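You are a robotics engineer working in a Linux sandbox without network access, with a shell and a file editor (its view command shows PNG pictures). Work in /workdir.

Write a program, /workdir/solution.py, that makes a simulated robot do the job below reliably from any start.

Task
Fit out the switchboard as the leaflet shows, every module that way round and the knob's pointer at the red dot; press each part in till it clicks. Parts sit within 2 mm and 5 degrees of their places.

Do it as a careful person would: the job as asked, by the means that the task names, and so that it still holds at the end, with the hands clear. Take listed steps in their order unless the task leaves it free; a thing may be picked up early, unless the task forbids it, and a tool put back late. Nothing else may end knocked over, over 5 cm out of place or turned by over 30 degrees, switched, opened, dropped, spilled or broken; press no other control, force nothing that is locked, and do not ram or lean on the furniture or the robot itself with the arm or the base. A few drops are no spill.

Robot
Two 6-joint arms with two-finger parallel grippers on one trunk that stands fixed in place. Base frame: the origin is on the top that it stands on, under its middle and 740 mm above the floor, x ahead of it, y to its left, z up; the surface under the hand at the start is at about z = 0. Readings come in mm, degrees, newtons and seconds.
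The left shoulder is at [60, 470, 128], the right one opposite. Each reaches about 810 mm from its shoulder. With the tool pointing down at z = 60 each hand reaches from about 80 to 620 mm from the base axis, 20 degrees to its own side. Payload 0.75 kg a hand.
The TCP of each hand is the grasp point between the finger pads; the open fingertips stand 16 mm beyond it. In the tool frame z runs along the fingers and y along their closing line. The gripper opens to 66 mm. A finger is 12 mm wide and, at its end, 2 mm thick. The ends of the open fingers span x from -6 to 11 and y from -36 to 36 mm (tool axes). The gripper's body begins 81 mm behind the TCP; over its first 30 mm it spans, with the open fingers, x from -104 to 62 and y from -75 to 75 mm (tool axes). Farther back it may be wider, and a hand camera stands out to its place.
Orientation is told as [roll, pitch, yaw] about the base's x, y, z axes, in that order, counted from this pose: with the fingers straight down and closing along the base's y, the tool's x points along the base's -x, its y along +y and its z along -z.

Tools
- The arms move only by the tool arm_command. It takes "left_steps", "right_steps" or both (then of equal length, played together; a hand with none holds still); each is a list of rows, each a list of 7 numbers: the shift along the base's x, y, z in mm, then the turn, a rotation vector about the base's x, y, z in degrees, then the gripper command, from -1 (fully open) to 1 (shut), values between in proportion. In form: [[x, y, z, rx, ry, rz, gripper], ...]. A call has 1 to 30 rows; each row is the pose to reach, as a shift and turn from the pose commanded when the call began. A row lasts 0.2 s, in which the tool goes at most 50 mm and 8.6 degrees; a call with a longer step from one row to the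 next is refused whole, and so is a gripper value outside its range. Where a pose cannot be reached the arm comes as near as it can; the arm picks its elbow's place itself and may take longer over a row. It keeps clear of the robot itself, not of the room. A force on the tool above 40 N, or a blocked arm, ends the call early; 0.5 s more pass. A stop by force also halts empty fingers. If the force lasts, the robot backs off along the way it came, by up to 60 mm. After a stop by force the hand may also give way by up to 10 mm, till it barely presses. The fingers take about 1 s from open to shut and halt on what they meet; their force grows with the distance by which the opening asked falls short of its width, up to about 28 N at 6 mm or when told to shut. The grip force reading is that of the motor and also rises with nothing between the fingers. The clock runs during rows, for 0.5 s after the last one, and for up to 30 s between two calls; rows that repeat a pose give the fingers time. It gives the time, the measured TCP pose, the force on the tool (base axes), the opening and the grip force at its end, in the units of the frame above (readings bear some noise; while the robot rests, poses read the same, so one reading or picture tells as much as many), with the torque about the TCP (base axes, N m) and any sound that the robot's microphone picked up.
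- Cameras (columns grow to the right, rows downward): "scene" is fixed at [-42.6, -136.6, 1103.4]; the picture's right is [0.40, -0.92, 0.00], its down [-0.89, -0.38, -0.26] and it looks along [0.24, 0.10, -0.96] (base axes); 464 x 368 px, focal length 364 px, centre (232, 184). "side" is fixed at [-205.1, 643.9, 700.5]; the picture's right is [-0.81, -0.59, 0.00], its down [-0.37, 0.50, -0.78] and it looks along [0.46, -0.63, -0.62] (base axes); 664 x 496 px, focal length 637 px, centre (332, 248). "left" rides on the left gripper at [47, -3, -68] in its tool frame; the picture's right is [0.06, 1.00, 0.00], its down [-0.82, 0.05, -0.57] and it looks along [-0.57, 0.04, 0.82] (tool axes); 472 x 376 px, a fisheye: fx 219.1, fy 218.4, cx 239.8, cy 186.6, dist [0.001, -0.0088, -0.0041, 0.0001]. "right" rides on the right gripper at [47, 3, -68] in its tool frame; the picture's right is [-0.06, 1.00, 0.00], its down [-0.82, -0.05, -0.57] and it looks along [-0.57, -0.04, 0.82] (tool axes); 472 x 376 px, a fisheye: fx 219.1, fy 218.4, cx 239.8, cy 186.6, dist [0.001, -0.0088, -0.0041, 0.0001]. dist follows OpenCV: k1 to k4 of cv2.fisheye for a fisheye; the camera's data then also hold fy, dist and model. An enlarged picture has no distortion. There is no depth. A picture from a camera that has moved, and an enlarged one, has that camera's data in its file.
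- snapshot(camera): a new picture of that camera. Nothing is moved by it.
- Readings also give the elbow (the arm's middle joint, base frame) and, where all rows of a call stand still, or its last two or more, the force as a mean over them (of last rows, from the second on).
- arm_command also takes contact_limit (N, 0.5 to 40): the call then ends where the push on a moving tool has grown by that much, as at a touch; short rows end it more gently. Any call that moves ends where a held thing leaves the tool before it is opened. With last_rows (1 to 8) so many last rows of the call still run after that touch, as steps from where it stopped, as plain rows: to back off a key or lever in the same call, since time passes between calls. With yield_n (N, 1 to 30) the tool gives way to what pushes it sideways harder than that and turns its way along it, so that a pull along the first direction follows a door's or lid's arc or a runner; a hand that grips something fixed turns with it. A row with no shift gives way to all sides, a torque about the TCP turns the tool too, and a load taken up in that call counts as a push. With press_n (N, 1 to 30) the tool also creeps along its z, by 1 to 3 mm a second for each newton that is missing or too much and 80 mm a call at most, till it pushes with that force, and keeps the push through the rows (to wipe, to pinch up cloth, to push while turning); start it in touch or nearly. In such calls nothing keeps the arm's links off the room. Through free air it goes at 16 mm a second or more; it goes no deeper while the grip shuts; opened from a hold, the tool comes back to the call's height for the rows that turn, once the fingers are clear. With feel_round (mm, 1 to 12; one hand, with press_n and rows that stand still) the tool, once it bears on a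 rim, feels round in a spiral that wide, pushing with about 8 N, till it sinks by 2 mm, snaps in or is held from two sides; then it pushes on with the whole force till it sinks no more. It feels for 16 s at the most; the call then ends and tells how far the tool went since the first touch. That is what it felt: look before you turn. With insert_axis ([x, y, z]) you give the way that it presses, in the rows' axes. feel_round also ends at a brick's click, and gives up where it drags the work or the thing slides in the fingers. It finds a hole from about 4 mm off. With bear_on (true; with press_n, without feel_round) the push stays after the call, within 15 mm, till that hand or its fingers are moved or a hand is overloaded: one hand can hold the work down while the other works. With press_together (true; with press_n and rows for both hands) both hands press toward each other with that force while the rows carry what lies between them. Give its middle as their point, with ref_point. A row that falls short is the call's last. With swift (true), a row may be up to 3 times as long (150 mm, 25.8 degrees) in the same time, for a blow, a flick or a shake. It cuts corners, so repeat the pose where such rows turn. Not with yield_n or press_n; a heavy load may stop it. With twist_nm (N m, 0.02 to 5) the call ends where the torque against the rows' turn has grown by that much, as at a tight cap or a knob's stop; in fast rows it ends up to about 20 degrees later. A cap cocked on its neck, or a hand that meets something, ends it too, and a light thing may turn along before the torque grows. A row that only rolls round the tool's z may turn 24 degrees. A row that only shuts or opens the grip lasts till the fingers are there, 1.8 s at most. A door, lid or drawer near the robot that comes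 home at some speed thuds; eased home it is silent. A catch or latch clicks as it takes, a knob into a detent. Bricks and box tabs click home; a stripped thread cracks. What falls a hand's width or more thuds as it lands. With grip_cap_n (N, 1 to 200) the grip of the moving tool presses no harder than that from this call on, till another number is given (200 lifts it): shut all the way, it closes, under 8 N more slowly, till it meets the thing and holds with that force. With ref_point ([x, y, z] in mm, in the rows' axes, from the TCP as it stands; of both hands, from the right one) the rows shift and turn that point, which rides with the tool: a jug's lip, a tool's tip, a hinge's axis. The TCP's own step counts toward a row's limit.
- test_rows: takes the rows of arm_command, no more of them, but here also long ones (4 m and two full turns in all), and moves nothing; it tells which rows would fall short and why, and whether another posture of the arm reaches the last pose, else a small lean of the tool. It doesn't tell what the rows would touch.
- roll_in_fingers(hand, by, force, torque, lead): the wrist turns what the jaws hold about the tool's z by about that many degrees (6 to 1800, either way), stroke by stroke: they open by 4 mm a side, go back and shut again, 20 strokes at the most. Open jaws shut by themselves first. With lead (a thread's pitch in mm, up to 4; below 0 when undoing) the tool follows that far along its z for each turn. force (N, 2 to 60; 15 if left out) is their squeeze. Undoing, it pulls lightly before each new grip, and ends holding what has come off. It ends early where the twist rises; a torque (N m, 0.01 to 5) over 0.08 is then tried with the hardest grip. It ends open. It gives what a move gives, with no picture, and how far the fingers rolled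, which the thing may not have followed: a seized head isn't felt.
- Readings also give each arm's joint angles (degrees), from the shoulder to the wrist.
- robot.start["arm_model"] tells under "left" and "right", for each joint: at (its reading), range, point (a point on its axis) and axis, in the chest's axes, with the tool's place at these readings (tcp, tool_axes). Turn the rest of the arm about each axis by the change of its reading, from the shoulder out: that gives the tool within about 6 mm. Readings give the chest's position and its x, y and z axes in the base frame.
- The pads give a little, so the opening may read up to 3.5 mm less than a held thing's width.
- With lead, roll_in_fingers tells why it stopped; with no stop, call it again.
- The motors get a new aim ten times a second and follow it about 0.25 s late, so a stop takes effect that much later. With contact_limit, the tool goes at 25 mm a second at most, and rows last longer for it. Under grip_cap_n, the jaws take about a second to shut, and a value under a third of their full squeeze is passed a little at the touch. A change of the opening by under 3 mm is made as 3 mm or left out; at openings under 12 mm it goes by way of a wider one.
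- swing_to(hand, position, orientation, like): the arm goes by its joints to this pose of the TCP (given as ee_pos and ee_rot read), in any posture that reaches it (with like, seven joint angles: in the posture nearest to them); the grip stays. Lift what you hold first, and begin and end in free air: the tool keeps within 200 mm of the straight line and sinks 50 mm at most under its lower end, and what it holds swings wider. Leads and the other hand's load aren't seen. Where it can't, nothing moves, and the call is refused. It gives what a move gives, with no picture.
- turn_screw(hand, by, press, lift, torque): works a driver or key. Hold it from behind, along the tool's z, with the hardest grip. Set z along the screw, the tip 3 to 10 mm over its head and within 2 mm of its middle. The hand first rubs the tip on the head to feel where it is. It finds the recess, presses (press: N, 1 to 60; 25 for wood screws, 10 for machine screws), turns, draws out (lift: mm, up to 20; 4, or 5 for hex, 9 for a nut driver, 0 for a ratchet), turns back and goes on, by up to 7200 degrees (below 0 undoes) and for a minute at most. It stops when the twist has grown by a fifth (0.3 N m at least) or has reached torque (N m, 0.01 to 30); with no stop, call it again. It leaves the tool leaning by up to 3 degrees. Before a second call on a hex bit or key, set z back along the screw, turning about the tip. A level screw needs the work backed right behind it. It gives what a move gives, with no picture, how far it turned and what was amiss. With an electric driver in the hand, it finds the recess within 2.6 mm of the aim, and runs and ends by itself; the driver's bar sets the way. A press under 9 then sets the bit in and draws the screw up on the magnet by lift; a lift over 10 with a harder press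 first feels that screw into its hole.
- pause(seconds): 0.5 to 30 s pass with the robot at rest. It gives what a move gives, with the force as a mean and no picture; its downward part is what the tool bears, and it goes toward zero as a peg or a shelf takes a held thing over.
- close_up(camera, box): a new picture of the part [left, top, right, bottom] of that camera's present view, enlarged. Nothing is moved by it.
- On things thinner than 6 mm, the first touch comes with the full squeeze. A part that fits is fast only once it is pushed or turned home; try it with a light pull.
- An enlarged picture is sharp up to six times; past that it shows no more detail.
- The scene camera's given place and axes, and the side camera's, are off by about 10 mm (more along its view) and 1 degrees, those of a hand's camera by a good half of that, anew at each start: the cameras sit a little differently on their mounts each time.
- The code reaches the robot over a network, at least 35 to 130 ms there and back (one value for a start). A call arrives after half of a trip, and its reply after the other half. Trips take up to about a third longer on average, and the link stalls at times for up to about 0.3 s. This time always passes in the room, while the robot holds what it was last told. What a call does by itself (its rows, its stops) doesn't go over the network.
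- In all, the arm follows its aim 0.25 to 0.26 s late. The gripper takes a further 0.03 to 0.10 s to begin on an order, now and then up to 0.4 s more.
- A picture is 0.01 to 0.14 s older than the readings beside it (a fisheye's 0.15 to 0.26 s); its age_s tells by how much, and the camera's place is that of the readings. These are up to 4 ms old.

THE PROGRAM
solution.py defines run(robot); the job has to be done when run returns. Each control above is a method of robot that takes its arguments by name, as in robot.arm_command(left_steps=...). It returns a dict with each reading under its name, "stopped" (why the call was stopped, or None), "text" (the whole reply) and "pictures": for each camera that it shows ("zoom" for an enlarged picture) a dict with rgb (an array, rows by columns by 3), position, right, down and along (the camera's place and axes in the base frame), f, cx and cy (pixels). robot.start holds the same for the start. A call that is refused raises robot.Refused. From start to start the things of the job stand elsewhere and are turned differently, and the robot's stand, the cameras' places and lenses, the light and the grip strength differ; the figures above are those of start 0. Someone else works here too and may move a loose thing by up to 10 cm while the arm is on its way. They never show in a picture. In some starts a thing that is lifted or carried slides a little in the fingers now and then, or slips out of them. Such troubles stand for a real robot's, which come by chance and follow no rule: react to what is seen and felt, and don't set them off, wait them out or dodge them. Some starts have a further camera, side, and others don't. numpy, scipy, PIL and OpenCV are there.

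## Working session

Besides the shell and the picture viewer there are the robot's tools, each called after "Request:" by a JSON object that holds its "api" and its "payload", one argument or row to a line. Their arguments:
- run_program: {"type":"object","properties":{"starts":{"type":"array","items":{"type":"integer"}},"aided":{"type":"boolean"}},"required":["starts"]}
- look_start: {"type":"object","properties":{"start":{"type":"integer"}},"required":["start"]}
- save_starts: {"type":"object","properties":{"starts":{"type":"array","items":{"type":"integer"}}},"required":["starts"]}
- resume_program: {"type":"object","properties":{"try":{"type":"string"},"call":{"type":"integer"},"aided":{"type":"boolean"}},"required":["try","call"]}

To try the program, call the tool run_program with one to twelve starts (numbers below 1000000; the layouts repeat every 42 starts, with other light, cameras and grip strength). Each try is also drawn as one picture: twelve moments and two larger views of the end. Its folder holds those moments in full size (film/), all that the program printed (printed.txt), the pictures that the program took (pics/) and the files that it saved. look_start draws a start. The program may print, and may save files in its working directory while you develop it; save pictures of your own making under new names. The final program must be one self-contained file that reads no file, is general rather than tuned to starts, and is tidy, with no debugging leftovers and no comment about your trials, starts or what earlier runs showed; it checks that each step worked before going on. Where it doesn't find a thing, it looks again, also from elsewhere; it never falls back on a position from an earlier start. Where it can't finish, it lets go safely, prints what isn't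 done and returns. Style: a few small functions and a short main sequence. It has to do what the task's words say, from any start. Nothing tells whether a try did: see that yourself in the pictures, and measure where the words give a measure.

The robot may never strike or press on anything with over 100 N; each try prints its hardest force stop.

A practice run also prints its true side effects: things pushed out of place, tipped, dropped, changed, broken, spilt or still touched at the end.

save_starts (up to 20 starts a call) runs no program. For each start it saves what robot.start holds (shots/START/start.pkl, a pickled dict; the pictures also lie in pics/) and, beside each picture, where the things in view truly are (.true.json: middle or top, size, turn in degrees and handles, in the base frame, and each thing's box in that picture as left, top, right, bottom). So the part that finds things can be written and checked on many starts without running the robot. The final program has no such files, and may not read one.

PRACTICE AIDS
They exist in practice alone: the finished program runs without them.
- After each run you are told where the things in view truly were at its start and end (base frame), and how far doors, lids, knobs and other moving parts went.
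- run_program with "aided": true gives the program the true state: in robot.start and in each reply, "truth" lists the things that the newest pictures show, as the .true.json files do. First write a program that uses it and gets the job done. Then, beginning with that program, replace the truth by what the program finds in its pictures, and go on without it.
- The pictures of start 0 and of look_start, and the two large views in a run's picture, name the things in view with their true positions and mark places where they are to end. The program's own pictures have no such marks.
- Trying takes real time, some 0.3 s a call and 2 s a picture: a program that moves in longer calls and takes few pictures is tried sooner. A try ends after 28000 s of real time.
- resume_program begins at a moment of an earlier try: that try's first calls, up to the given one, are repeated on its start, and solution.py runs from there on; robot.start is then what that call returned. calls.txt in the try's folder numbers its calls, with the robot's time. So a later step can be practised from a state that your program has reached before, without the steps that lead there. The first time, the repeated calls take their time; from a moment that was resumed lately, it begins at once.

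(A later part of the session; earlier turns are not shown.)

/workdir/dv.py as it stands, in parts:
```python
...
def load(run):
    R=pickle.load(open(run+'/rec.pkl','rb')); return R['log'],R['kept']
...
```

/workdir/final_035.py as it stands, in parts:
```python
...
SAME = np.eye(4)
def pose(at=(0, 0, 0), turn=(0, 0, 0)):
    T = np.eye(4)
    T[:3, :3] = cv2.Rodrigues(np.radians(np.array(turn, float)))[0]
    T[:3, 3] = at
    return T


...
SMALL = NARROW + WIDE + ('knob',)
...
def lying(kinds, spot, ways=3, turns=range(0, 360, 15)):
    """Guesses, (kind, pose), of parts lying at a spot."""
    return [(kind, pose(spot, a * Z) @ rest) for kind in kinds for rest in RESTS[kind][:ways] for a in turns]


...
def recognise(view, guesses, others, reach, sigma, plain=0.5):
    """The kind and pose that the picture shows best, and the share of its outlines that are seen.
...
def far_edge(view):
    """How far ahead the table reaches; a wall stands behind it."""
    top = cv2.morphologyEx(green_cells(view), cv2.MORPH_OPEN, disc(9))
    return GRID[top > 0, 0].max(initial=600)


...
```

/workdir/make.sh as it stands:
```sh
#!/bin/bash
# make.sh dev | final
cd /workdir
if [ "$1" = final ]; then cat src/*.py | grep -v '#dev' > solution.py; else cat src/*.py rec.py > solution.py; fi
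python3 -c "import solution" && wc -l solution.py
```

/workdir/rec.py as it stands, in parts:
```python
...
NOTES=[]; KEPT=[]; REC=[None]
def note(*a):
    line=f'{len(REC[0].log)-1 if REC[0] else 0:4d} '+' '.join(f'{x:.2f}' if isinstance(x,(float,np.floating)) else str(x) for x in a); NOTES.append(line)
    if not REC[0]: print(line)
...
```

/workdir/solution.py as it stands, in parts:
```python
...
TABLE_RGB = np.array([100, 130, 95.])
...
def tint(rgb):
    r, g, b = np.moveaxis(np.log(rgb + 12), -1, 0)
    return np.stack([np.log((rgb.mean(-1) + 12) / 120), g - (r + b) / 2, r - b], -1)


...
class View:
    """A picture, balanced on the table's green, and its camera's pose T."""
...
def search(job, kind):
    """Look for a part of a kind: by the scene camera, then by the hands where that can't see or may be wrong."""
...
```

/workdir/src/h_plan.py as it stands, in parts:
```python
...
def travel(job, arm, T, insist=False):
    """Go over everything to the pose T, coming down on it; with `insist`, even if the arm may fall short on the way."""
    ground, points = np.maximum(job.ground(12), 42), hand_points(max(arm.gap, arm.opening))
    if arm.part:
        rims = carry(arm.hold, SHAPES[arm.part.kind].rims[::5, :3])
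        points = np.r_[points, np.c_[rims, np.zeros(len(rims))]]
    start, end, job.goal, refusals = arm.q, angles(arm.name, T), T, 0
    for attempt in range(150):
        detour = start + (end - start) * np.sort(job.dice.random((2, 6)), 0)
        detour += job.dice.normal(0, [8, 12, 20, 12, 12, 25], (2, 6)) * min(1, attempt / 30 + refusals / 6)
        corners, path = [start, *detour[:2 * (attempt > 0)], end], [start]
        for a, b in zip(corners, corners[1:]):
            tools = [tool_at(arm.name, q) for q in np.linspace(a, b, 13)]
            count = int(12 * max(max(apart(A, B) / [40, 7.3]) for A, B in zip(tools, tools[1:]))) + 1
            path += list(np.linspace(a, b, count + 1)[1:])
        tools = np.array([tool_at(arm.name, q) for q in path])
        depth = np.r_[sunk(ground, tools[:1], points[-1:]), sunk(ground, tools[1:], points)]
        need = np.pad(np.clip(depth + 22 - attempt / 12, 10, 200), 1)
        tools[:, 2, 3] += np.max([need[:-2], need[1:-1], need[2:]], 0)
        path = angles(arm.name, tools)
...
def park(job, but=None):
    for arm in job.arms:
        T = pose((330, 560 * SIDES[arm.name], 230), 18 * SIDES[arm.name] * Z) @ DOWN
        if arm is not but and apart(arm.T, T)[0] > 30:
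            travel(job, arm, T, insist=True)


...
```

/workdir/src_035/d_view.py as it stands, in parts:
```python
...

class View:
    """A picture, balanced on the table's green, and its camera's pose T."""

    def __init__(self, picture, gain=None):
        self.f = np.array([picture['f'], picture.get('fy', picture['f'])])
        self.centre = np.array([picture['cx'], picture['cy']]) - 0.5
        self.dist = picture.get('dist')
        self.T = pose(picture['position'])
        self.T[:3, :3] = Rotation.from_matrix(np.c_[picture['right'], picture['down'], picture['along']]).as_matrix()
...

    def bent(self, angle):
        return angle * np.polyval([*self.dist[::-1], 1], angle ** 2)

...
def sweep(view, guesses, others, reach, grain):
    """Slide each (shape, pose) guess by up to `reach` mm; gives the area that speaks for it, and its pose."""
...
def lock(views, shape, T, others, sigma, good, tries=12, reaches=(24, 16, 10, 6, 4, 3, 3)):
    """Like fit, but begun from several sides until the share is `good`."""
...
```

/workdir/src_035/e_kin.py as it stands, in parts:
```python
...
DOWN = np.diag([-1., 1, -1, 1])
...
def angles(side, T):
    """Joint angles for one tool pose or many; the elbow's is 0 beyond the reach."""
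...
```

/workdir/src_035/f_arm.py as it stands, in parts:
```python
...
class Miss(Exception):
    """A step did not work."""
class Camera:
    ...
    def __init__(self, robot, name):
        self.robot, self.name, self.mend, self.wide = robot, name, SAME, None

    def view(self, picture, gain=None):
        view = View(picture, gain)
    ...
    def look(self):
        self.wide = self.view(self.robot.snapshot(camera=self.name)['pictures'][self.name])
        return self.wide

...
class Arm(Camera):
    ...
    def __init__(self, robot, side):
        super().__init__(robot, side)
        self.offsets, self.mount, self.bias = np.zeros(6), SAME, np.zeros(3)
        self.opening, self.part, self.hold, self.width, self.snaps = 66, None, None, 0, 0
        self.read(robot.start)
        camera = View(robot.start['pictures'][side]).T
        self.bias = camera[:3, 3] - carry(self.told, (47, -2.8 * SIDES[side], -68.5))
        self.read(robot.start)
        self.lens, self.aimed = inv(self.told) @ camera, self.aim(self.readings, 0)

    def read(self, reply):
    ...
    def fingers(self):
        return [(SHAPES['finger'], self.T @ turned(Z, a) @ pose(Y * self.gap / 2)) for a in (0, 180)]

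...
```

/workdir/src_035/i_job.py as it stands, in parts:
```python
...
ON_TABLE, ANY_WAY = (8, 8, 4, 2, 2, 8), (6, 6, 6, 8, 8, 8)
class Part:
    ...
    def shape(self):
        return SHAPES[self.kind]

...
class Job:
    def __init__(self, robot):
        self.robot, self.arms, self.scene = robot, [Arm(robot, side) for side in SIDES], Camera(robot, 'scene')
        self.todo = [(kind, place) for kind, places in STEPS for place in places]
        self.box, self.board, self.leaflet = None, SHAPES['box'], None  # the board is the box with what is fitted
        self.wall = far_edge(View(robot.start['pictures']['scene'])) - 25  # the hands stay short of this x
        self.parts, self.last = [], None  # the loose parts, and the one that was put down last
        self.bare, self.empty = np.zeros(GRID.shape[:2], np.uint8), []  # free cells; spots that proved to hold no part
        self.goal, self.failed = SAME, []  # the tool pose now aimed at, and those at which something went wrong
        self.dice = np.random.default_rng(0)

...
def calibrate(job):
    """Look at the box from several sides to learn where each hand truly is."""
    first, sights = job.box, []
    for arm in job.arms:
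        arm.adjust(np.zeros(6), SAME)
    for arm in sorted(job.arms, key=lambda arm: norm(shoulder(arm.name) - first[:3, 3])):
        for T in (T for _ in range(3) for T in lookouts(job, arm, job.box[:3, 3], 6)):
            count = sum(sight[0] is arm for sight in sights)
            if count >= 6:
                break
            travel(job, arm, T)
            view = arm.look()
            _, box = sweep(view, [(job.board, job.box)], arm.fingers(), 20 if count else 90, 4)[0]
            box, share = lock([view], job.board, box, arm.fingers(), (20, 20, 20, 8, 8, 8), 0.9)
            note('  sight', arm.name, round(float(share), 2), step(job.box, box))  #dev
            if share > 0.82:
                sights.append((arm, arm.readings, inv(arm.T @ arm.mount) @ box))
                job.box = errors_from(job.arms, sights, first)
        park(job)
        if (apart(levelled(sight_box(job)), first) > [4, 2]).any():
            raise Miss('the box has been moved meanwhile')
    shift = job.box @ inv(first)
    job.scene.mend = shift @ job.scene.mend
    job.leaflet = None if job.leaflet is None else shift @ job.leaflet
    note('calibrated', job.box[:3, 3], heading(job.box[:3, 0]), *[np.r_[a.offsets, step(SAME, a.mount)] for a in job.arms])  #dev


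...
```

View /workdir/runs/035_start211/film.png

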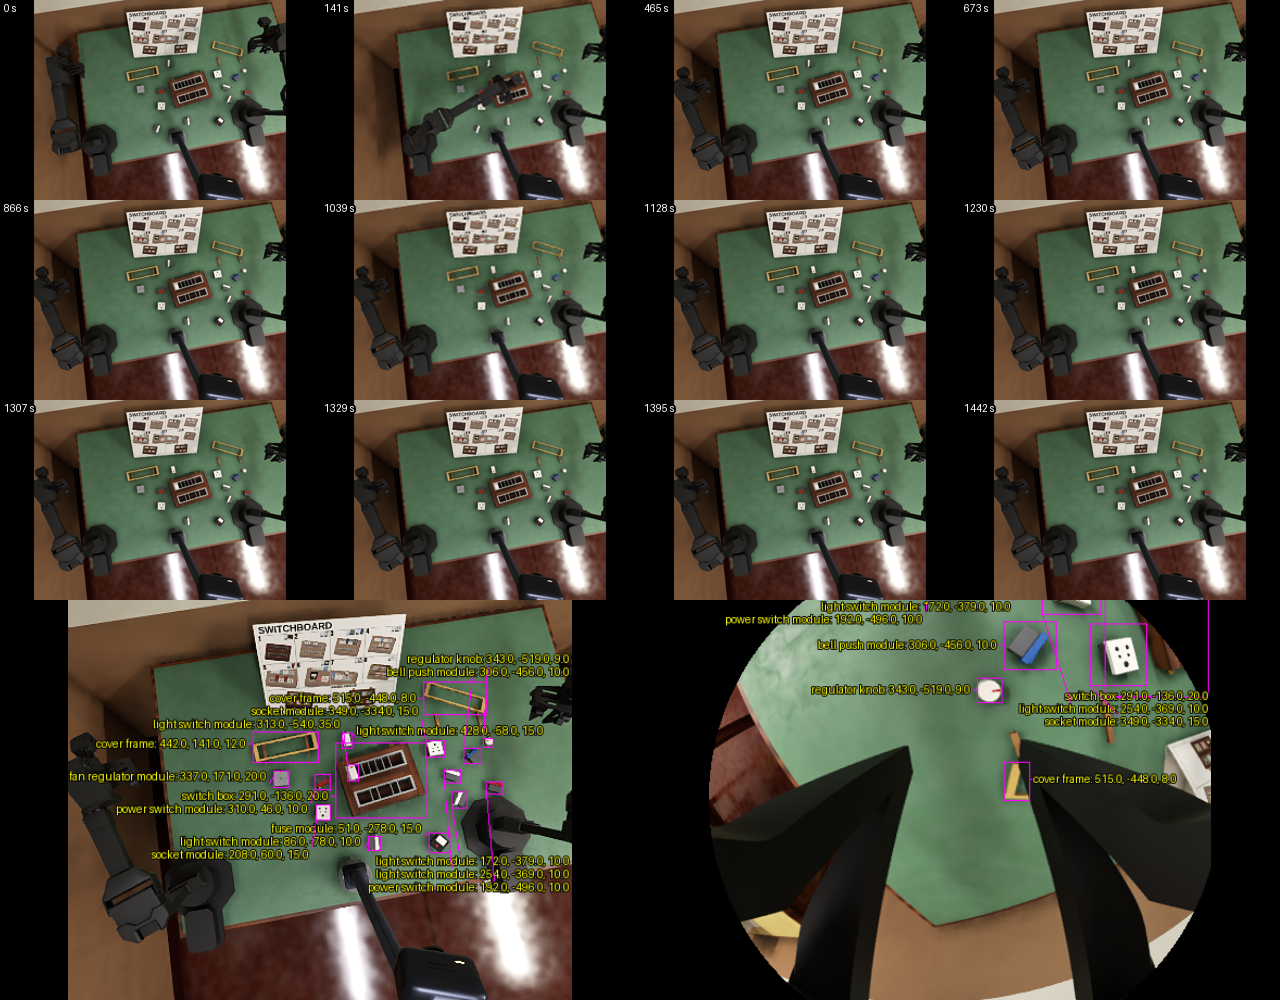

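View /workdir/runs/035_start168/film.png

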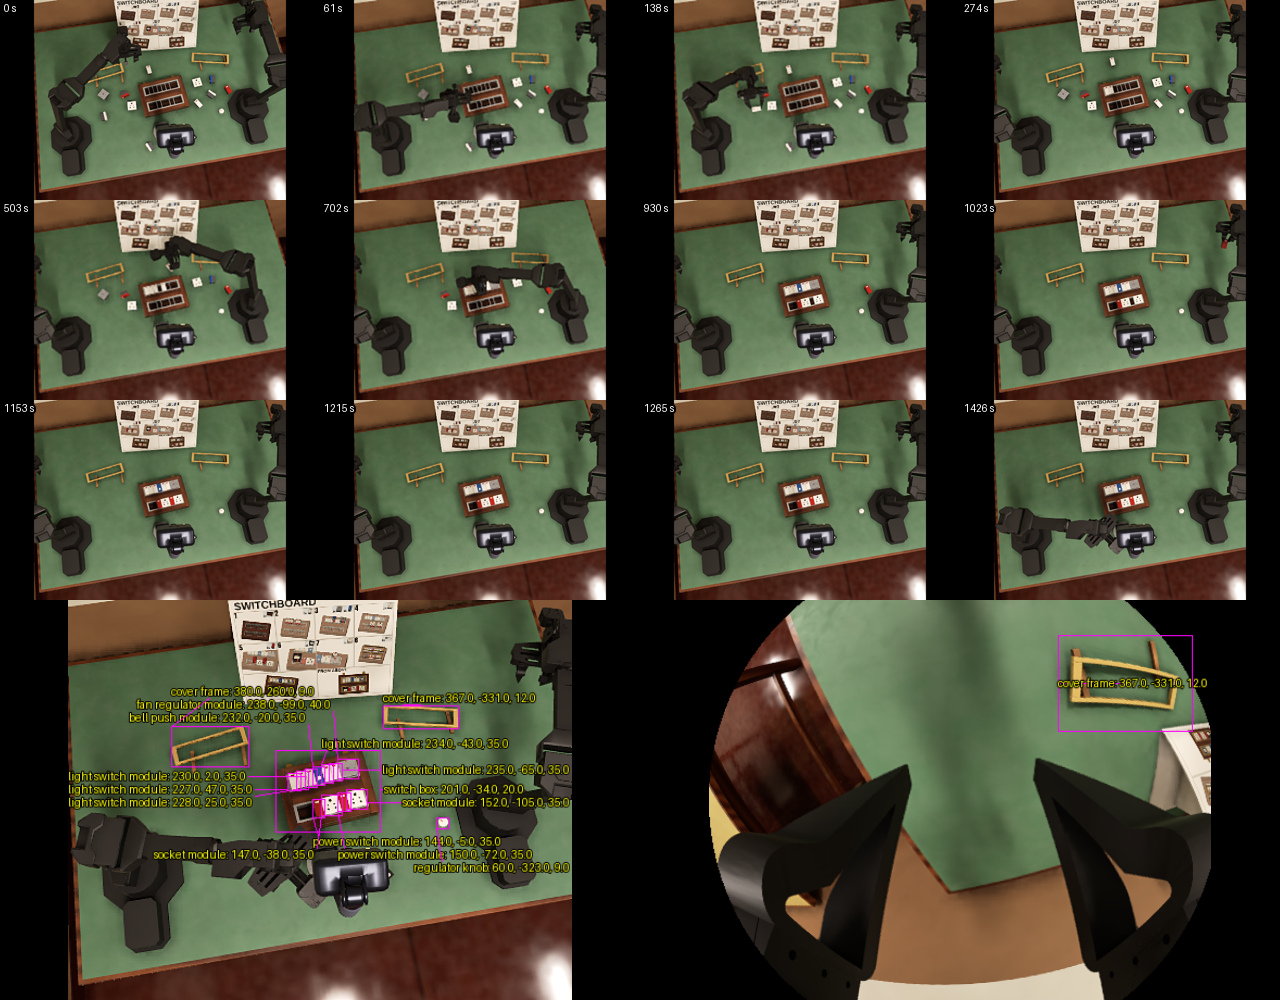

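```bash
cd /workdir; ./make.sh dev
```

```text
1655 solution.py
```

Request:
{"api": "run_program", "payload": {
  "starts": [211,168],
  "aided": true
}}

```text
start 211: the program ran to its end; ended at 1424 s after 731 calls; force stops 0; side effects: none; picture: runs/036_start211/film.png
truly, at the start (base frame, mm): switch box middle [291.0, -135.0, 20.0], turned -83.0 degrees; light switch module middle [172.0, -379.0, 10.0], turned -128.0 degrees; light switch module middle [476.0, -47.0, 10.0], turned -105.0 degrees; light switch module middle [77.0, 114.0, 10.0], turned 59.0 degrees; bell push module middle [306.0, -456.0, 10.0], turned -147.0 degrees; light switch module middle [86.0, -78.0, 10.0], turned 82.0 degrees; light switch module middle [254.0, -369.0, 10.0], turned 152.0 degrees; fan regulator module middle [337.0, 171.0, 20.0], turned -93.0 degrees; fuse module middle [51.0, -278.0, 15.0], turned 39.0 degrees; power switch module middle [310.0, 46.0, 10.0], turned 19.0 degrees; socket module middle [349.0, -334.0, 15.0], turned -90.0 degrees; power switch module middle [192.0, -496.0, 10.0], turned 156.0 degrees; socket module middle [208.0, 60.0, 15.0], turned 78.0 degrees; regulator knob middle [343.0, -519.0, 9.0], turned -16.0 degrees; cover frame middle [442.0, 141.0, 12.0], turned -87.0 degrees; cover frame middle [515.0, -448.0, 8.0], turned -118.0 degrees
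truly, at the end (base frame, mm): switch box middle [291.0, -136.0, 20.0], turned -83.0 degrees; light switch module middle [172.0, -379.0, 10.0], turned -128.0 degrees; light switch module middle [113.0, 22.0, 15.0], turned -30.0 degrees; light switch module middle [313.0, -53.0, 35.0], turned -83.0 degrees; bell push module middle [306.0, -456.0, 10.0], turned -147.0 degrees; light switch module middle [86.0, -78.0, 10.0], turned 82.0 degrees; light switch module middle [254.0, -369.0, 10.0], turned 152.0 degrees; fan regulator module middle [337.0, 171.0, 20.0], turned -93.0 degrees; fuse module middle [51.0, -278.0, 15.0], turned 39.0 degrees; power switch module middle [310.0, 46.0, 10.0], turned 19.0 degrees; socket module middle [349.0, -334.0, 15.0], turned -90.0 degrees; power switch module middle [192.0, -496.0, 10.0], turned 156.0 degrees; socket module middle [208.0, 60.0, 15.0], turned 78.0 degrees; regulator knob middle [343.0, -519.0, 9.0], turned -16.0 degrees; cover frame middle [442.0, 141.0, 12.0], turned -87.0 degrees; cover frame middle [515.0, -448.0, 8.0], turned -118.0 degrees
Not done: light, light, light, light, regulator, bell, socket, socket, power, power, fuse, knob, frame, frame
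real 1829 cpu 548 fitted 1 misses 27

start 168: the program ran to its end; ended at 1321 s after 1328 calls; force stops 0; side effects: none; picture: runs/036_start168/film.png
truly, at the start (base frame, mm): switch box middle [201.0, -34.0, 20.0], turned -85.0 degrees; light switch module middle [118.0, -209.0, 15.0], turned -59.0 degrees; light switch module middle [351.0, 18.0, 15.0], turned -84.0 degrees; light switch module middle [134.0, 293.0, 10.0], turned 96.0 degrees; bell push module middle [242.0, -316.0, 10.0], turned -103.0 degrees; light switch module middle [-60.0, 76.0, 10.0], turned -67.0 degrees; light switch module middle [158.0, -288.0, 10.0], turned 132.0 degrees; fan regulator module middle [253.0, 279.0, 20.0], turned 45.0 degrees; fuse module middle [-49.0, -135.0, 15.0], turned -58.0 degrees; power switch module middle [239.0, 169.0, 10.0], turned 12.0 degrees; socket module middle [235.0, -227.0, 15.0], turned -85.0 degrees; power switch module middle [168.0, -383.0, 15.0], turned -72.0 degrees; socket module middle [165.0, 138.0, 15.0], turned -94.0 degrees; regulator knob middle [60.0, -323.0, 9.0], turned -46.0 degrees; cover frame middle [380.0, 260.0, 9.0], turned -81.0 degrees; cover frame middle [367.0, -331.0, 12.0], turned -104.0 degrees
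truly, at the end (base frame, mm): switch box middle [201.0, -33.0, 20.0], turned -85.0 degrees; light switch module middle [233.0, -42.0, 35.0], turned -85.0 degrees; light switch module middle [230.0, 3.0, 35.0], turned -85.0 degrees; light switch module middle [226.0, 48.0, 35.0], turned -85.0 degrees; bell push module middle [232.0, -20.0, 36.0], turned -85.0 degrees; light switch module middle [228.0, 25.0, 35.0], turned -85.0 degrees; light switch module middle [235.0, -64.0, 35.0], turned -86.0 degrees; fan regulator module middle [238.0, -98.0, 40.0], turned -85.0 degrees; fuse module middle [141.0, 30.0, 35.0], turned -85.0 degrees; power switch module middle [144.0, -4.0, 35.0], turned -85.0 degrees; socket module middle [152.0, -105.0, 35.0], turned -85.0 degrees; power switch module middle [150.0, -71.0, 35.0], turned -85.0 degrees; socket module middle [147.0, -38.0, 35.0], turned -85.0 degrees; regulator knob middle [238.0, -98.0, 58.0], turned -85.0 degrees; cover frame middle [233.0, -31.0, 44.0], turned -85.0 degrees; cover frame middle [147.0, -38.0, 44.0], turned -85.0 degrees
real 1785 cpu 312 fitted 15 misses 8
```

```bash
cd /workdir; for d in runs/036_*; do cp solution.py $d/; done; ./make.sh final
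grep -h "MISS" runs/036_start211/notes.txt | cut -c6-60 | sort | uniq -c; grep -h "MISS" runs/036_start168/notes.txt | cut -c6-60 | sort | uniq -c
```

```text
1596 solution.py
     27 MISS it is not where it was 
      1 MISS it has slid in the fingers 
      4 MISS it is not where it was 
      3 MISS no free way 
```

```bash
cd /workdir; cmp solution.py final_035.py && echo same; head -150 runs/036_start211/notes.txt | grep -v "sight\|  box 0\|hold 0" | cut -c1-130 | sed 's/  */ /g' | sed -n 1,84p
```

```text
same
 6 box [ 282.77 -119.43 38.46] -83.82 1.00
 70 box [ 282.78 -119.43 39.96] -83.82 1.00
 93 box [ 282.78 -119.43 39.97] -83.82 1.00
 93 calibrated [ 277.7 -136.55 40. ] -82.99 [ 0.36 0.28 -0.29 -0.63 1.58 -0.3 0.31 5.65 7.62 -0.11 -0.04 -0.01] [0. 0. 
 95 frame 1785 [441.2 140.9 11.33] 0.99
 96 frame 2283 [ 510.73 -448.27 2.84] 0.90
 97 lump scene [ 348 -339] socket [ 345. -334. 15.] 1 0 0.99
 98 lump scene [339 171] regulator [337. 172. 20.] 1 -4 0.99
 99 lump scene [210 60] socket [207. 61. 15.] 1 167 0.99
 100 lump scene [ 252 -369] light [ 251. -368. 11.] 84 -119 0.78
 101 lump scene [ 306 -453] bell [ 303. -453. 11.] 84 -57 0.90
 102 lump scene [ 168 -378] light [ 169. -375. 11.] 83 -38 0.95
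 103 lump scene [ 51 -285] fuse [ 49. -275. 15.] 1 129 0.79
 104 lump scene [ 81 -81] light [ 84. -79. 11.] 84 172 0.81
 105 lump scene [ 339 -516] knob [ 339. -517. 9.] 1 72 0.84
 106 lump scene [ 72 108] light [ 75. 114. 11.] 85 149 0.96
 107 lump scene [480 -39] light [475. -45. 11.] 83 -15 0.92
 108 lump scene [300 42] power [307. 46. 11.] 85 109 0.95
 109 lump scene [ 189 -489] power [ 190. -493. 11.] 83 -115 0.61
 110 lump scene [ -72 -516] regulator [ -78. -490. 20.] 0 135 0.31
 110 route light left cost 1.20 12.70 lean 90.00 [103. 190.86 8.9 ]
 115 inspect light 0.88 [-0.8 -0.91 -0.03 -0.56 0.78 -0.1 ]
 115 route light left cost 0.30 12.70 lean 90.00 [103. 190.86 8.9 ]
 120 down [ 0.02 -0.12 0.9 -0.07 -0.09 0.07]
 121 gap 27.70 30
 130 put [-0.37 -0.02 -0.02 0.09 0.12 -0.38] [-1.5, 3.1, 17.3]
 132 route light left cost 2.30 7.50 lean 49.00 [111. 60. 0.]
 137 inspect light 1.00 [ 0.28 -0.69 0.58 1.11 0.9 -0.97]
 137 route light left cost 1.50 7.50 lean 49.00 [111. 60. 0.]
 142 down [-1.75 -0.08 0.5 -0.34 -0.08 0.28]
 143 gap 43.70 45.14
 153 put [ 0. -0.18 0.78 -0.22 0.19 -0.25] [0.8, -2.0, 7.8]
 155 route light right cost 1.30 0.00 lean 0.00 direct
 164 poor power 0.26
 164 inspect power 0.26 [ 4.48 11.92 0.22 -0.39 0.96 -175.49]
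 164 MISS it is not where it was 
 170 box [ 277.71 -136.54 40.06] -83.00 1.00
 172 lump scene [114 60] light [112. 61. 16.] 0 60 1.00
 173 on box light [ 250. -163. 65.] 82 0.00
 173 route light right cost 1.30 0.40 lean 0.00 direct
 178 poor power 0.20
 178 inspect power 0.25 [ -5.86 18.24 0.22 -0.02 0.67 -177.08]
 178 MISS it is not where it was 
 183 box [ 277.71 -136.54 40.05] -83.00 1.00
 185 lump scene [114 60] light [112. 61. 16.] 0 60 1.00
 186 on box light [ 244. -171. 64.] 80 0.00
 186 route light right cost 1.60 2.10 lean 21.00 direct
 192 poor light 0.27
 192 inspect light 0.27 [9.76 0.93 2.06 0.31 0.17 2.54]
 192 MISS it is not where it was 
 198 box [ 277.71 -136.55 40.03] -83.00 1.00
 200 lump scene [114 60] light [112. 61. 16.] 0 60 1.00
 201 on box light [ 331. -204. 66.] 73 0.00
 201 route light right cost 1.60 2.20 lean 21.00 direct
 206 poor power 0.24
 206 inspect power 0.24 [-2.46 18.61 -0.6 0.05 -0.01 3.58]
 206 MISS it is not where it was 
 211 box [ 277.71 -136.54 40.05] -83.00 1.00
 213 lump scene [114 60] light [112. 61. 16.] 0 60 1.00
 214 on box light [ 250. -162. 66.] 80 0.00
 214 route light left cost 2.00 2.10 lean 21.00 direct
 219 inspect light 1.00 [-0.44 -0.95 0.49 -0.05 0.37 0.04]
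 220 beside socket socket 0.91 [ 0.08 -1.74 -0.41 -0.95 0.01 -0.08]
 220 route light left cost 1.00 2.10 lean 21.00 direct
 225 down [-0.76 -1.22 0.92 0.08 -0.03 -0.01]
 226 gap 43.70 45.14
 231 off [-0.54 -0.96 46.09 -0.33 -0.14 -0.66] 1.34
 234 off [ 1.24 1.17 38.13 -0.09 -0.44 0.06] 1.73
 237 off [-0.05 -1.42 30.21 0.26 0.1 0.08] 1.44
 240 off [-1.07 0.14 23.88 -0.24 0.55 -0.12] 1.12
 243 off [ 1.09 -1.16 22.73 -0.17 0.03 -0.07] 1.62
 246 off [-0.16 1.39 20.22 -0.14 -0.12 -0.35] 1.49
 249 off [ 0.37 -0.77 29.22 -0.03 0.11 0.28] 0.95
 252 off [-0.5 -0.59 26.41 0.11 0.17 0.21] 0.86
 253 in [ 0.94 0.79 19.83 0.09 -0.54 0.13] [1.2, -0.4, 4.7] 0
 254 in [ 0.52 0.16 13.3 0.46 -0.25 -0.21] [-2.0, 5.2, 4.6] 0
 255 in [ 0.6 -0.04 7.22 0.18 -0.35 -0.32] [-0.5, 1.4, 6.5] 0
 261 press 4 [0.02 1.02 9.06 0.07] [-7.4, 12.2, -0.3] 0
 262 press 8 [ 0.65 -0.07 6.92 -0.17] [2.7, -1.2, 17.2] 0
 263 press 12 [0.53 0.91 3.84 0.12] [2.1, 1.0, 15.6] 0
 264 press 16 [-0.67 0.91 2.04 -0.08] [0.1, 1.0, 22.4] 1
 268 seated 0.90 [-0.3 0.26 0.26 0.19 -0.63 -0.02]
 268 FITTED light 1 422.50
 268 route light left cost 11.00 6.60 lean 42.00 [423. -57. 0.]
```

```bash
cd /workdir; grep "sight" runs/036_start211/notes.txt | cut -c1-90 | sed 's/  */ /g' | head -24; cat > t26.py <<'E'
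import pickle, numpy as np, cv2
from solution import *
L=pickle.load(open('runs/036_start211/rec.pkl','rb'))['log']
ims=[]
for i,(n,k,r) in enumerate(L[:170]):
    if n=='snapshot' and k['camera']=='right' and (len(ims)<6 or i>150):
        p=dict(r['pictures']['right']); p['rgb']=cv2.imdecode(p['rgb'],1); v=View(p); print(i,v.gain, p['rgb'].reshape(-1,3).mean(0).round())
        ims.append((p['rgb'],np.clip(v.rgb,0,255).astype('uint8')))
ims=ims[:3]+ims[-1:]
cv2.imwrite('v/r211.png',np.vstack([np.hstack([a[k] for a in ims]) for k in (0,1)])[...,::-1])
E
python3 t26.py
```

```text
 12 sight right 0.40 [ 11.66 -30.97 -5.33 -1.34 -3.63 4.24]
 15 sight right 0.26 [-10.09 33.19 7.33 -2.91 6.75 5.28]
 18 sight right 0.39 [ 6.55 0.33 18.84 0.01 -1.78 4.91]
 21 sight right 0.42 [ -5.41 -14.54 15.71 1.02 -3.55 4.96]
 24 sight right 0.25 [-6.4 32.51 2.99 -2.03 -6.54 3.22]
 27 sight right 0.30 [-4.78 13.79 8.75 0.56 -2.45 5.34]
 31 sight right 0.47 [ 17.48 -13.95 -2.42 -0.16 -3.04 3.53]
 34 sight right 0.27 [-14.93 -13.11 11.38 -2.54 -0.69 3.55]
 37 sight right 0.37 [-5.49 -0.43 13.66 0.18 -3.25 4.91]
 40 sight right 0.22 [-14.6 3.19 7.47 4.49 -5.18 3.44]
 43 sight right 0.48 [ 10.97 -13.67 7.02 -1.42 -4.2 3.91]
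 46 sight right 0.40 [-4.23 13.38 9.24 0.16 -2.63 4.91]
 50 sight right 0.35 [ 4.08 7.8 14.65 0.19 -1.92 4.92]
 53 sight right 0.40 [ 17.41 -25.36 -5.97 -0.72 -3.58 3.7 ]
 56 sight right 0.23 [20.65 15.2 14.69 -1.74 -0.16 4.57]
 60 sight right 0.45 [ -8.57 -14.88 13.44 0.43 -3.83 4.88]
 63 sight right 0.26 [ 1.31 -6.38 1.78 -0.09 -4.08 -0.27]
 66 sight right 0.28 [ 0.1 5.15 -13.83 -0.59 -1.81 5.52]
 73 sight left 1.00 [ 3.9 -19.87 9.4 -1. -1.45 0.72]
 76 sight left 0.96 [-4.98 -7.4 1.35 0.58 0.1 -0.6 ]
 79 sight left 0.99 [-0.89 0.12 -0.07 0.04 0.13 -0.13]
 82 sight left 0.99 [ 1.17 0.56 0.07 0.44 0.28 -0.07]
 85 sight left 0.95 [-0.47 -0.09 0.08 -0.09 0.14 0.04]
 88 sight left 0.99 [-0.03 -0.47 0.66 -0.05 0.02 0.01]
12 None [77. 48. 31.]
15 None [71. 49. 30.]
18 None [73. 48. 30.]
21 None [77. 49. 30.]
24 None [91. 59. 37.]
27 None [96. 62. 41.]
163 None [75. 55. 34.]
```

View /workdir/v/r211.png

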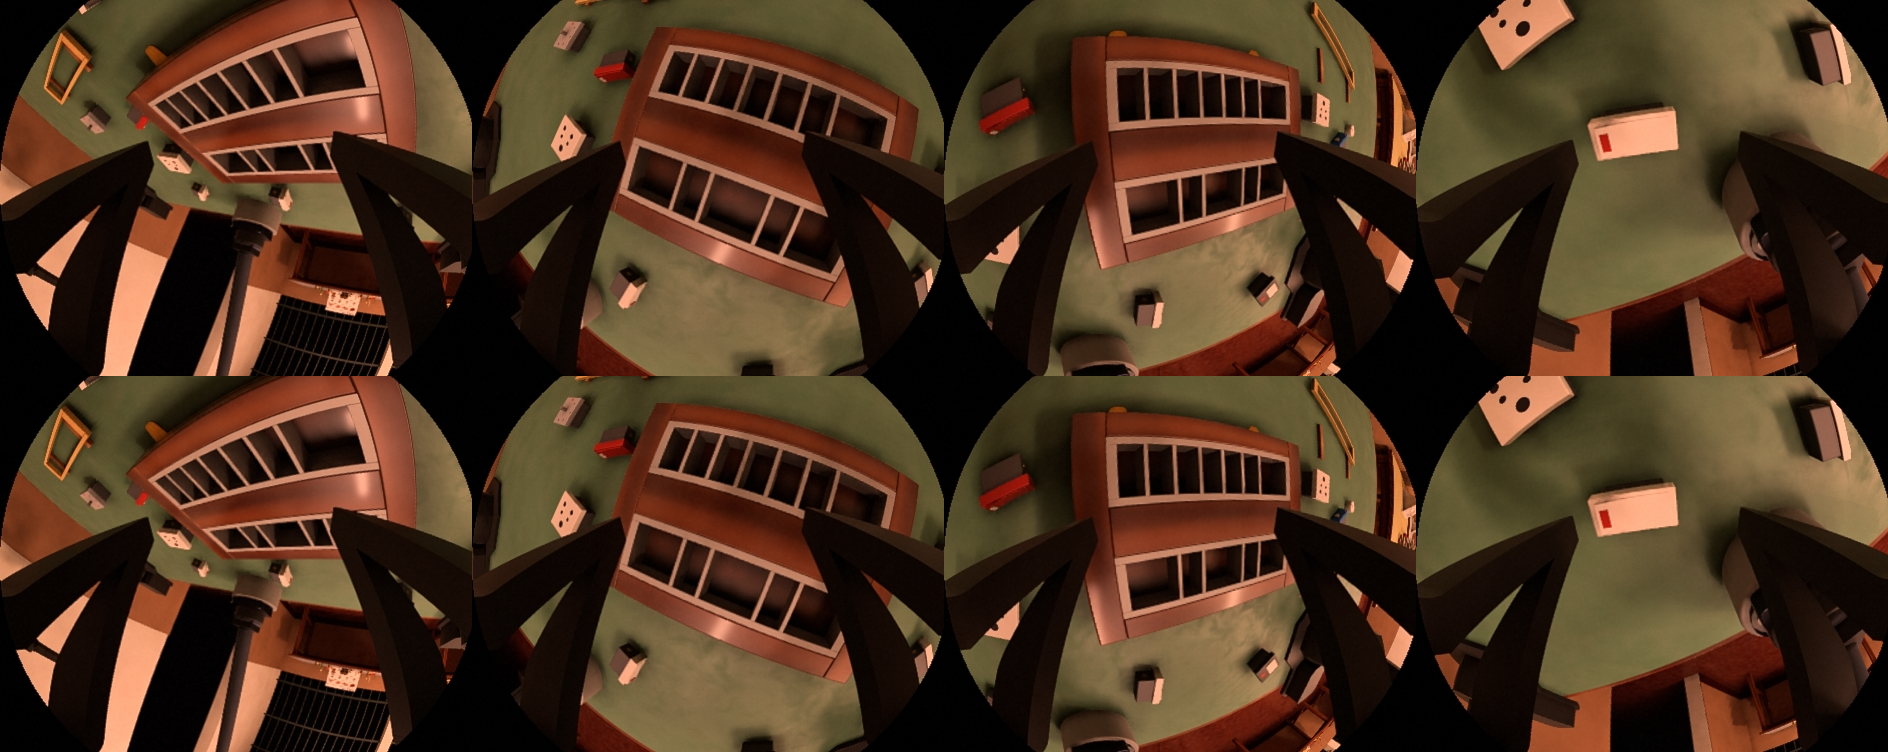

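```bash
cd /workdir; cat > t27.py <<'E'
import glob, numpy as np, cv2, re
from solution import *
np.set_printoptions(precision=2,suppress=True,linewidth=200)
def old(rgb):
    few=rgb[::4,::4].reshape(-1,3)
    green = few[(few[:, 1] ** 2 > 1.35 * few[:, 0] * few[:, 2]) & (few[:, 1] > few.max(1) - 1) & (few[:, 1] > 40)]
    return (TABLE_RGB/np.median(green,0) if len(green)>50 else np.full(3,np.nan)), len(green)/len(few)
def bal(rgb,gain):
    few=rgb[::4,::4].reshape(-1,3); r,g,b=(few*gain).T
    green=few[(g**2>1.35*r*b)&(g>np.maximum(r,b))&(g>40)]
    return (TABLE_RGB/np.median(green,0) if len(green)>50 else gain), len(green)/len(few)
def cast(rgb,pc):
    few=rgb[::4,::4].reshape(-1,3); few=few[few[:,1]>40]; t=tint(few); green=t[:,1]-0.3*t[:,2]
    return TABLE_RGB/np.median(few[green>np.percentile(green,pc)],0)
seen={}
for f in sorted(glob.glob('shots/*/pics/000_*.png')+glob.glob('runs/*/pics/000_*.png')):
    if 'side' in f: continue
    seen[(int(re.search(r'(\d+)/pics',f).group(1)),f.split('_')[-1][:-4])]=f
rows=[]
for k,f in seen.items():
    rgb=cv2.imread(f)[...,::-1].astype(np.float32)
    o,n=old(rgb); c=cast(rgb,92); g,m=bal(rgb,c); g2,m2=bal(rgb,g)
    ch=lambda g:np.array([np.log(g[0]/g[1]),np.log(g[2]/g[1])])
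    rows.append((k,n,m,ch(o),ch(c),ch(g),ch(g2),g[1]))
print(len(rows))
print('least table old',[(r[0],round(r[1],3),round(r[2],2)) for r in sorted(rows,key=lambda r:r[1])[:8]])
print('least table new',[(r[0],round(r[2],2)) for r in sorted(rows,key=lambda r:r[2])[:6]])
for name,i in (('old',3),('cast',4),('second',6)):
    d=np.array([np.abs(r[i]-r[5]).max() for r in rows]); print(name,np.nanpercentile(d,[50,90,99,100]),[rows[j][0] for j in np.argsort(-np.nan_to_num(d,nan=9))[:4]])
G=np.array([r[5] for r in rows]); print(np.percentile(G,[0,1,10,50,90,99,100],axis=0).T, np.percentile([r[7] for r in rows],[0,1,50,99,100]))
E
python3 t27.py; awk '$4=="snapshot"{l=$1} END{print l}' runs/035_start168/calls.txt; awk '$1>1030 && $1<1130 && $4!="close_up"' runs/035_start168/calls.txt | awk '{k=$4; if(k!=p||k!="test_rows")printf "%s ", $1":"$2 substr(k,1,1); p=k}'; grep -n "gain" src/*.py | cut -c1-150
```

```text
396
least table old [((211, 'right'), 0.0, 0.39), ((94, 'right'), 0.224, 0.22), ((53, 'right'), 0.229, 0.23), ((136, 'right'), 0.246, 0.24), ((10, 'right'), 0.247, 0.25), ((137, 'right'), 0.255, 0.26), ((53, 'left'), 0.259, 0.25), ((52, 'right'), 0.259, 0.26)]
least table new [((94, 'right'), 0.22), ((53, 'right'), 0.23), ((136, 'right'), 0.24), ((10, 'right'), 0.25), ((53, 'left'), 0.25), ((137, 'right'), 0.26)]
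old [0.01 0.01 0.02 0.03] [(211, 'right'), (71, 'scene'), (93, 'left'), (40, 'left')]
cast [0.05 0.07 0.08 0.09] [(90, 'left'), (119, 'left'), (68, 'scene'), (96, 'left')]
second [0.   0.01 0.02 0.02] [(66, 'scene'), (173, 'left'), (40, 'left'), (93, 'left')]
[[-0.37 -0.1  -0.05 -0.    0.05  0.09  0.12]
 [-0.1  -0.09 -0.03  0.03  0.08  0.12  0.26]] [0.77 0.8  1.09 1.5  1.67]
1130
1032:1069.4a 1033:1069.5s 1035:1071.1a 1036:1071.1s 1038:1072.7a 1039:1072.8s 1041:1074.5a 1042:1074.5s 1044:1076.1a 1045:1077.4a 1046:1078.4a 1047:1080.0a 1048:1081.3a 1049:1082.7a 1050:1084.0a 1051:1085.4a 1052:1086.8a 1053:1088.1a 1054:1089.5a 1055:1090.8a 1056:1092.6a 1057:1094.1a 1058:1094.2s 1060:1097.2a 1061:1097.4t 1062:1102.5a 1063:1105.3a 1064:1105.3s 1066:1110.1a 1067:1110.3t 1068:1115.7a 1069:1121.2a 1070:1121.3s 1072:1124.2s 1077:1140.8a 1078:1140.8t 1079:1143.8a 1080:1143.8s 1082:1147.7a 1083:1147.7t 1084:1150.7a 1085:1150.7s 1087:1153.4s 1092:1174.5a 1093:1174.6t 1094:1179.9a 1095:1186.5a 1096:1186.5s 1098:1190.8a 1099:1190.9t 1100:1197.5a 1101:1202.7a 1102:1202.7s 1104:1205.4s 1109:1215.2s 1114:1231.8a 1115:1231.9t 1116:1237.4a 1117:1237.5s 1119:1241.8a 1120:1241.9t 1121:1247.1a 1122:1247.1s 1124:1249.8s src/d_view.py:36:    def __init__(self, picture, gain=None):
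src/d_view.py:45:        self.gain = TABLE_RGB / np.median(green, 0) if gain is None and len(green) > 50 else gain
src/d_view.py:46:        self.rgb = rgb * np.float32(1 if self.gain is None else self.gain)
src/f_arm.py:13:    def view(self, picture, gain=None):
src/f_arm.py:14:        view = View(picture, gain)
src/f_arm.py:30:        return self.view(reply['pictures']['zoom'], self.wide.gain)
```

```bash
cd /workdir; python3 - <<'E'
p='src/d_view.py'; s=open(p).read()
a=s.index('class View:'); b=s.index('    def bent(')
s=s[:a]+'''def cast_of(picture):
    """Rough gains that take out a camera's colour cast: the table is the greenest large thing in the picture."""
    few = picture['rgb'][::4, ::4].reshape(-1, 3).astype(float)
    few = few[few[:, 1] > 0.6 * few[:, 1].mean()]
    greenness = tint(few) @ [0, 1, -0.3]
    return TABLE_RGB / np.median(few[greenness >= np.percentile(greenness, 92)], 0)


def balance(picture, cast):
    """The gains that give the table in a picture its usual green."""
    few = picture['rgb'][::4, ::4].reshape(-1, 3)
    r, g, b = (few * cast).T
    green = few[(g * g > 1.35 * r * b) & (g > np.maximum(r, b)) & (g > 40)]
    return TABLE_RGB / np.median(green, 0) if len(green) > 50 else cast


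class View:
    """A picture with its colours balanced by `gain`, and its camera's pose T."""

    def __init__(self, picture, gain):
        self.f = np.array([picture['f'], picture.get('fy', picture['f'])])
        self.centre = np.array([picture['cx'], picture['cy']]) - 0.5
        self.dist = picture.get('dist')
        self.T = pose(picture['position'])
        self.T[:3, :3] = Rotation.from_matrix(np.c_[picture['right'], picture['down'], picture['along']]).as_matrix()
        self.gain, self.rgb = gain, picture['rgb'] * np.float32(gain)
        self.size = np.array(self.rgb.shape[1::-1])

'''+s[b:]
open(p,'w').write(s)
p='src/f_arm.py'; s=open(p).read()
s=s.replace('''        self.robot, self.name, self.mend, self.wide = robot, name, SAME, None

    def view(self, picture, gain=None):''','''        self.robot, self.name, self.mend = robot, name, SAME
        first = robot.start['pictures'][name]
        self.cast = balance(first, cast_of(first))
        self.wide = self.view(first, self.cast)

    def view(self, picture, gain):''')
s=s.replace('''        self.wide = self.view(self.robot.snapshot(camera=self.name)['pictures'][self.name])
''','''        picture = self.robot.snapshot(camera=self.name)['pictures'][self.name]
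        self.wide = self.view(picture, balance(picture, self.cast))
''')
s=s.replace('''        camera = View(robot.start['pictures'][side]).T
''','''        camera = self.wide.T
''')
open(p,'w').write(s)
p='src/i_job.py'; s=open(p).read()
s=s.replace('''far_edge(View(robot.start['pictures']['scene']))''','far_edge(self.scene.wide)')
open(p,'w').write(s)
E
./make.sh final; diff final_035.py solution.py | grep -c .; grep -n "View(" solution.py
cat > t28.py <<'E'
import pickle, numpy as np, cv2
from solution import *
np.set_printoptions(precision=2,suppress=True,linewidth=200)
L=pickle.load(open('runs/036_start211/rec.pkl','rb'))['log']
class R: start=L[0][2]
job=Job(R); arm=job.arms[1]; print(job.wall,arm.cast,arm.wide.rgb.dtype)
box=pose((277.7,-136.55,40),-83*Z)
for i,(n,k,r) in enumerate(L[:170]):
    if n=='arm_command': arm.read(r)
    if n=='snapshot' and k['camera']=='right':
        p=dict(r['pictures']['right']); p['rgb']=cv2.imdecode(p['rgb'],1); v=arm.view(p,balance(p,arm.cast))
        if i<45:
            _,b=sweep(v,[(job.board,box)],arm.fingers(),90,4)[0]
            b,share=lock([v],job.board,b,arm.fingers(),(20,20,20,8,8,8),0.9); print(i,v.gain,round(share,2))
        elif i>150:
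            print(i,[x if not hasattr(x,'shape') or x.ndim==0 else x[:3,3] for x in recognise(v,lying(SMALL,np.array([112,61,0.]),3),arm.fingers(),22,ON_TABLE)])
E
python3 t28.py
cat > solution.py <<'E'
import numpy as np
def run(robot):
    s = robot.start
    print(s['text'][:900])
    for name, d in dict(up=(0,0,20), back=(-20,0,0), fwd=(20,0,0), left=(0,20,0), right=(0,-20,0), down=(0,0,-20), stay=(0,0,0)).items():
        print(name, robot.test_rows(left_steps=[[*(np.array(d)*k).tolist(),0,0,0,-1] for k in (0.5,1,2,3)])['text'][:260])
E
```

```text
1612 solution.py
59
510:        view = View(picture, gain)
788 [1.15 1.67 2.16] float32
12 [0.99 1.48 1.86] 0.91
15 [1.01 1.46 1.83] 0.93
18 [1.01 1.46 1.86] 0.76
21 [1.06 1.57 1.98] 0.92
24 [0.99 1.48 1.83] 0.95
27 [0.85 1.34 1.58] 0.9
31 [1.05 1.53 1.94] 0.92
34 [1.   1.48 1.86] 0.9
37 [0.98 1.41 1.83] 0.96
40 [1.14 1.67 2.11] 0.91
43 [0.81 1.23 1.46] 0.94
163 ['light', array([115.42,  71.37,   0.51]), np.float32(0.79774624)]
```

Request:
{"api": "resume_program", "payload": {
  "try": "035_start168",
  "call": 1141,
  "aided": true
}}

```text
start 168: the program ran to its end; ended at 1293 s after 7 calls; force stops 0; side effects: none; picture: runs/037_start168/film.png
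truly, at the start (base frame, mm): switch box middle [201.0, -34.0, 20.0], turned -85.0 degrees; light switch module middle [118.0, -209.0, 15.0], turned -59.0 degrees; light switch module middle [351.0, 18.0, 15.0], turned -84.0 degrees; light switch module middle [134.0, 293.0, 10.0], turned 96.0 degrees; bell push module middle [242.0, -316.0, 10.0], turned -103.0 degrees; light switch module middle [-60.0, 76.0, 10.0], turned -67.0 degrees; light switch module middle [158.0, -288.0, 10.0], turned 132.0 degrees; fan regulator module middle [253.0, 279.0, 20.0], turned 45.0 degrees; fuse module middle [-49.0, -135.0, 15.0], turned -58.0 degrees; power switch module middle [239.0, 169.0, 10.0], turned 12.0 degrees; socket module middle [235.0, -227.0, 15.0], turned -85.0 degrees; power switch module middle [168.0, -383.0, 15.0], turned -72.0 degrees; socket module middle [165.0, 138.0, 15.0], turned -94.0 degrees; regulator knob middle [60.0, -323.0, 9.0], turned -46.0 degrees; cover frame middle [380.0, 260.0, 9.0], turned -81.0 degrees; cover frame middle [367.0, -331.0, 12.0], turned -104.0 degrees
truly, at the end (base frame, mm): switch box middle [201.0, -34.0, 20.0], turned -85.0 degrees; light switch module middle [234.0, -43.0, 35.0], turned -85.0 degrees; light switch module middle [230.0, 2.0, 35.0], turned -85.0 degrees; light switch module middle [227.0, 47.0, 35.0], turned -86.0 degrees; bell push module middle [232.0, -20.0, 35.0], turned -85.0 degrees; light switch module middle [228.0, 25.0, 35.0], turned -86.0 degrees; light switch module middle [235.0, -65.0, 35.0], turned -86.0 degrees; fan regulator module middle [238.0, -99.0, 40.0], turned -85.0 degrees; fuse module middle [-49.0, -135.0, 15.0], turned -58.0 degrees; power switch module middle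 [144.0, -5.0, 35.0], turned -85.0 degrees; socket module middle [152.0, -105.0, 35.0], turned -85.0 degrees; power switch module middle [150.0, -72.0, 35.0], turned -85.0 degrees; socket module middle [147.0, -38.0, 35.0], turned -85.0 degrees; regulator knob middle [60.0, -323.0, 9.0], turned -46.0 degrees; cover frame middle [380.0, 260.0, 9.0], turned -81.0 degrees; cover frame middle [367.0, -331.0, 12.0], turned -104.0 degrees
time: 1292.4
left_ee_pos: [-27.6, 86.7, 283.0]
left_ee_rot: [7.6, 0.1, -139.8]
left_force: [-4.2, -10.3, 6.4]
left_wrist_torque: [0.21, -0.17, -0.03]
left_finger_gap: 65.5
left_gripper_force: 0.0
left_joint angles: [106.1, 4.7, 0.0, 73.9, -6.4, 97.2, -34.8]
left_elbow: [37.0, 388.9, 422.0]
left hand out of reach, approached as far as the arm can: row 20 (row 20: the arm would meet the robot's body; short by 26.0 mm and 0.0 degrees)
right_ee_pos: [329.7, -560.4, 225.8]
right_ee_rot: [-0.8, 0.6, -21.6]
right_force: [-0.9, 1.1, 0.4]
right_wrist_torque: [0.02, -0.02, 0.01]
right_finger_gap: 52.0
right_gripper_force: 0.1
right_joint angles: [-18.0, -13.7, 0.0, 105.2, -0.8, 89.2, 3.6]
right_elbow: [48.0, -466.1, 433.8]
left joints allow a turn about the tool's z of: [140.0, 0.0]
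chest position: [0.2, -0.1, 128.0]
chest axes: [[1.0, 0.0, 0.0], [0.0, 1.0, 0.0], [0.0, 0.0, 1.0]]
up every row is in reach
back every row is in reach
fwd every row is in reach
left every row is in reach
right left hand would fall short: row 1, 2, 3, 4 (row 1: the arm would meet the robot's body; short by 10.0 mm and 0.0 degrees; no clear posture reaches the last pose from here; it does with the tool turned by [-23.0, -19.0, 1.0] degrees about the base axes)
down every row is in reach
stay every row is in reach
```

```bash
cd /workdir; ./make.sh final
```

```text
1612 solution.py
```

```bash
cd /workdir; python3 - <<'E'
p='src/h_plan.py'; s=open(p).read()
old='''        corners, path = [start, *detour[:2 * (attempt > 0)], end], [start]
'''
new='''        sidestep = [angles(arm.name, pose(np.r_[job.dice.normal(0, 45, 2), 0]) @ arm.T)] * (attempt % 3 == 2)
        corners, path = [start, *sidestep, *detour[:2 * (attempt > 0)], end], [start]
'''
assert old in s; open(p,'w').write(s.replace(old,new))
p='src/i_job.py'; s=open(p).read()
old='''            raise Miss('the box has been moved meanwhile')
'''
new=old+'''        if sum(sight[0] is arm for sight in sights) < 3:
            raise Miss('the hand does not see the box')
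'''
assert old in s; open(p,'w').write(s.replace(old,new))
E
cat > exp13.py <<'E'


def _probe(robot):
    robot.start = dict(robot.start, pictures={c: robot.snapshot(camera=c)['pictures'][c] for c in ('left', 'right', 'scene')})
    job = Job(robot)
    job.box, job.leaflet = pose((189, -34, 40), -85.5 * Z), pose((520, 0, 0))
    arm = job.arms[0]
    play = arm.play
    T = pose((330, 560, 230), 18 * Z) @ DOWN
    arm.play = lambda path: note('would play', len(path)) or False
    for seed in range(8):
        job.dice, n = np.random.default_rng(seed), len(NOTES)
        try:
            travel(job, arm, T)
        except Miss as e:
            print(seed, e, 'refusals', sum('refused' in x for x in NOTES[n:]))
    arm.play = play
    park(job)
    print(arm.T[:3, 3])
_run = _probe
E
cat src/*.py rec.py exp13.py > solution.py; python3 -c "import solution"
```

```text
(no output)
```

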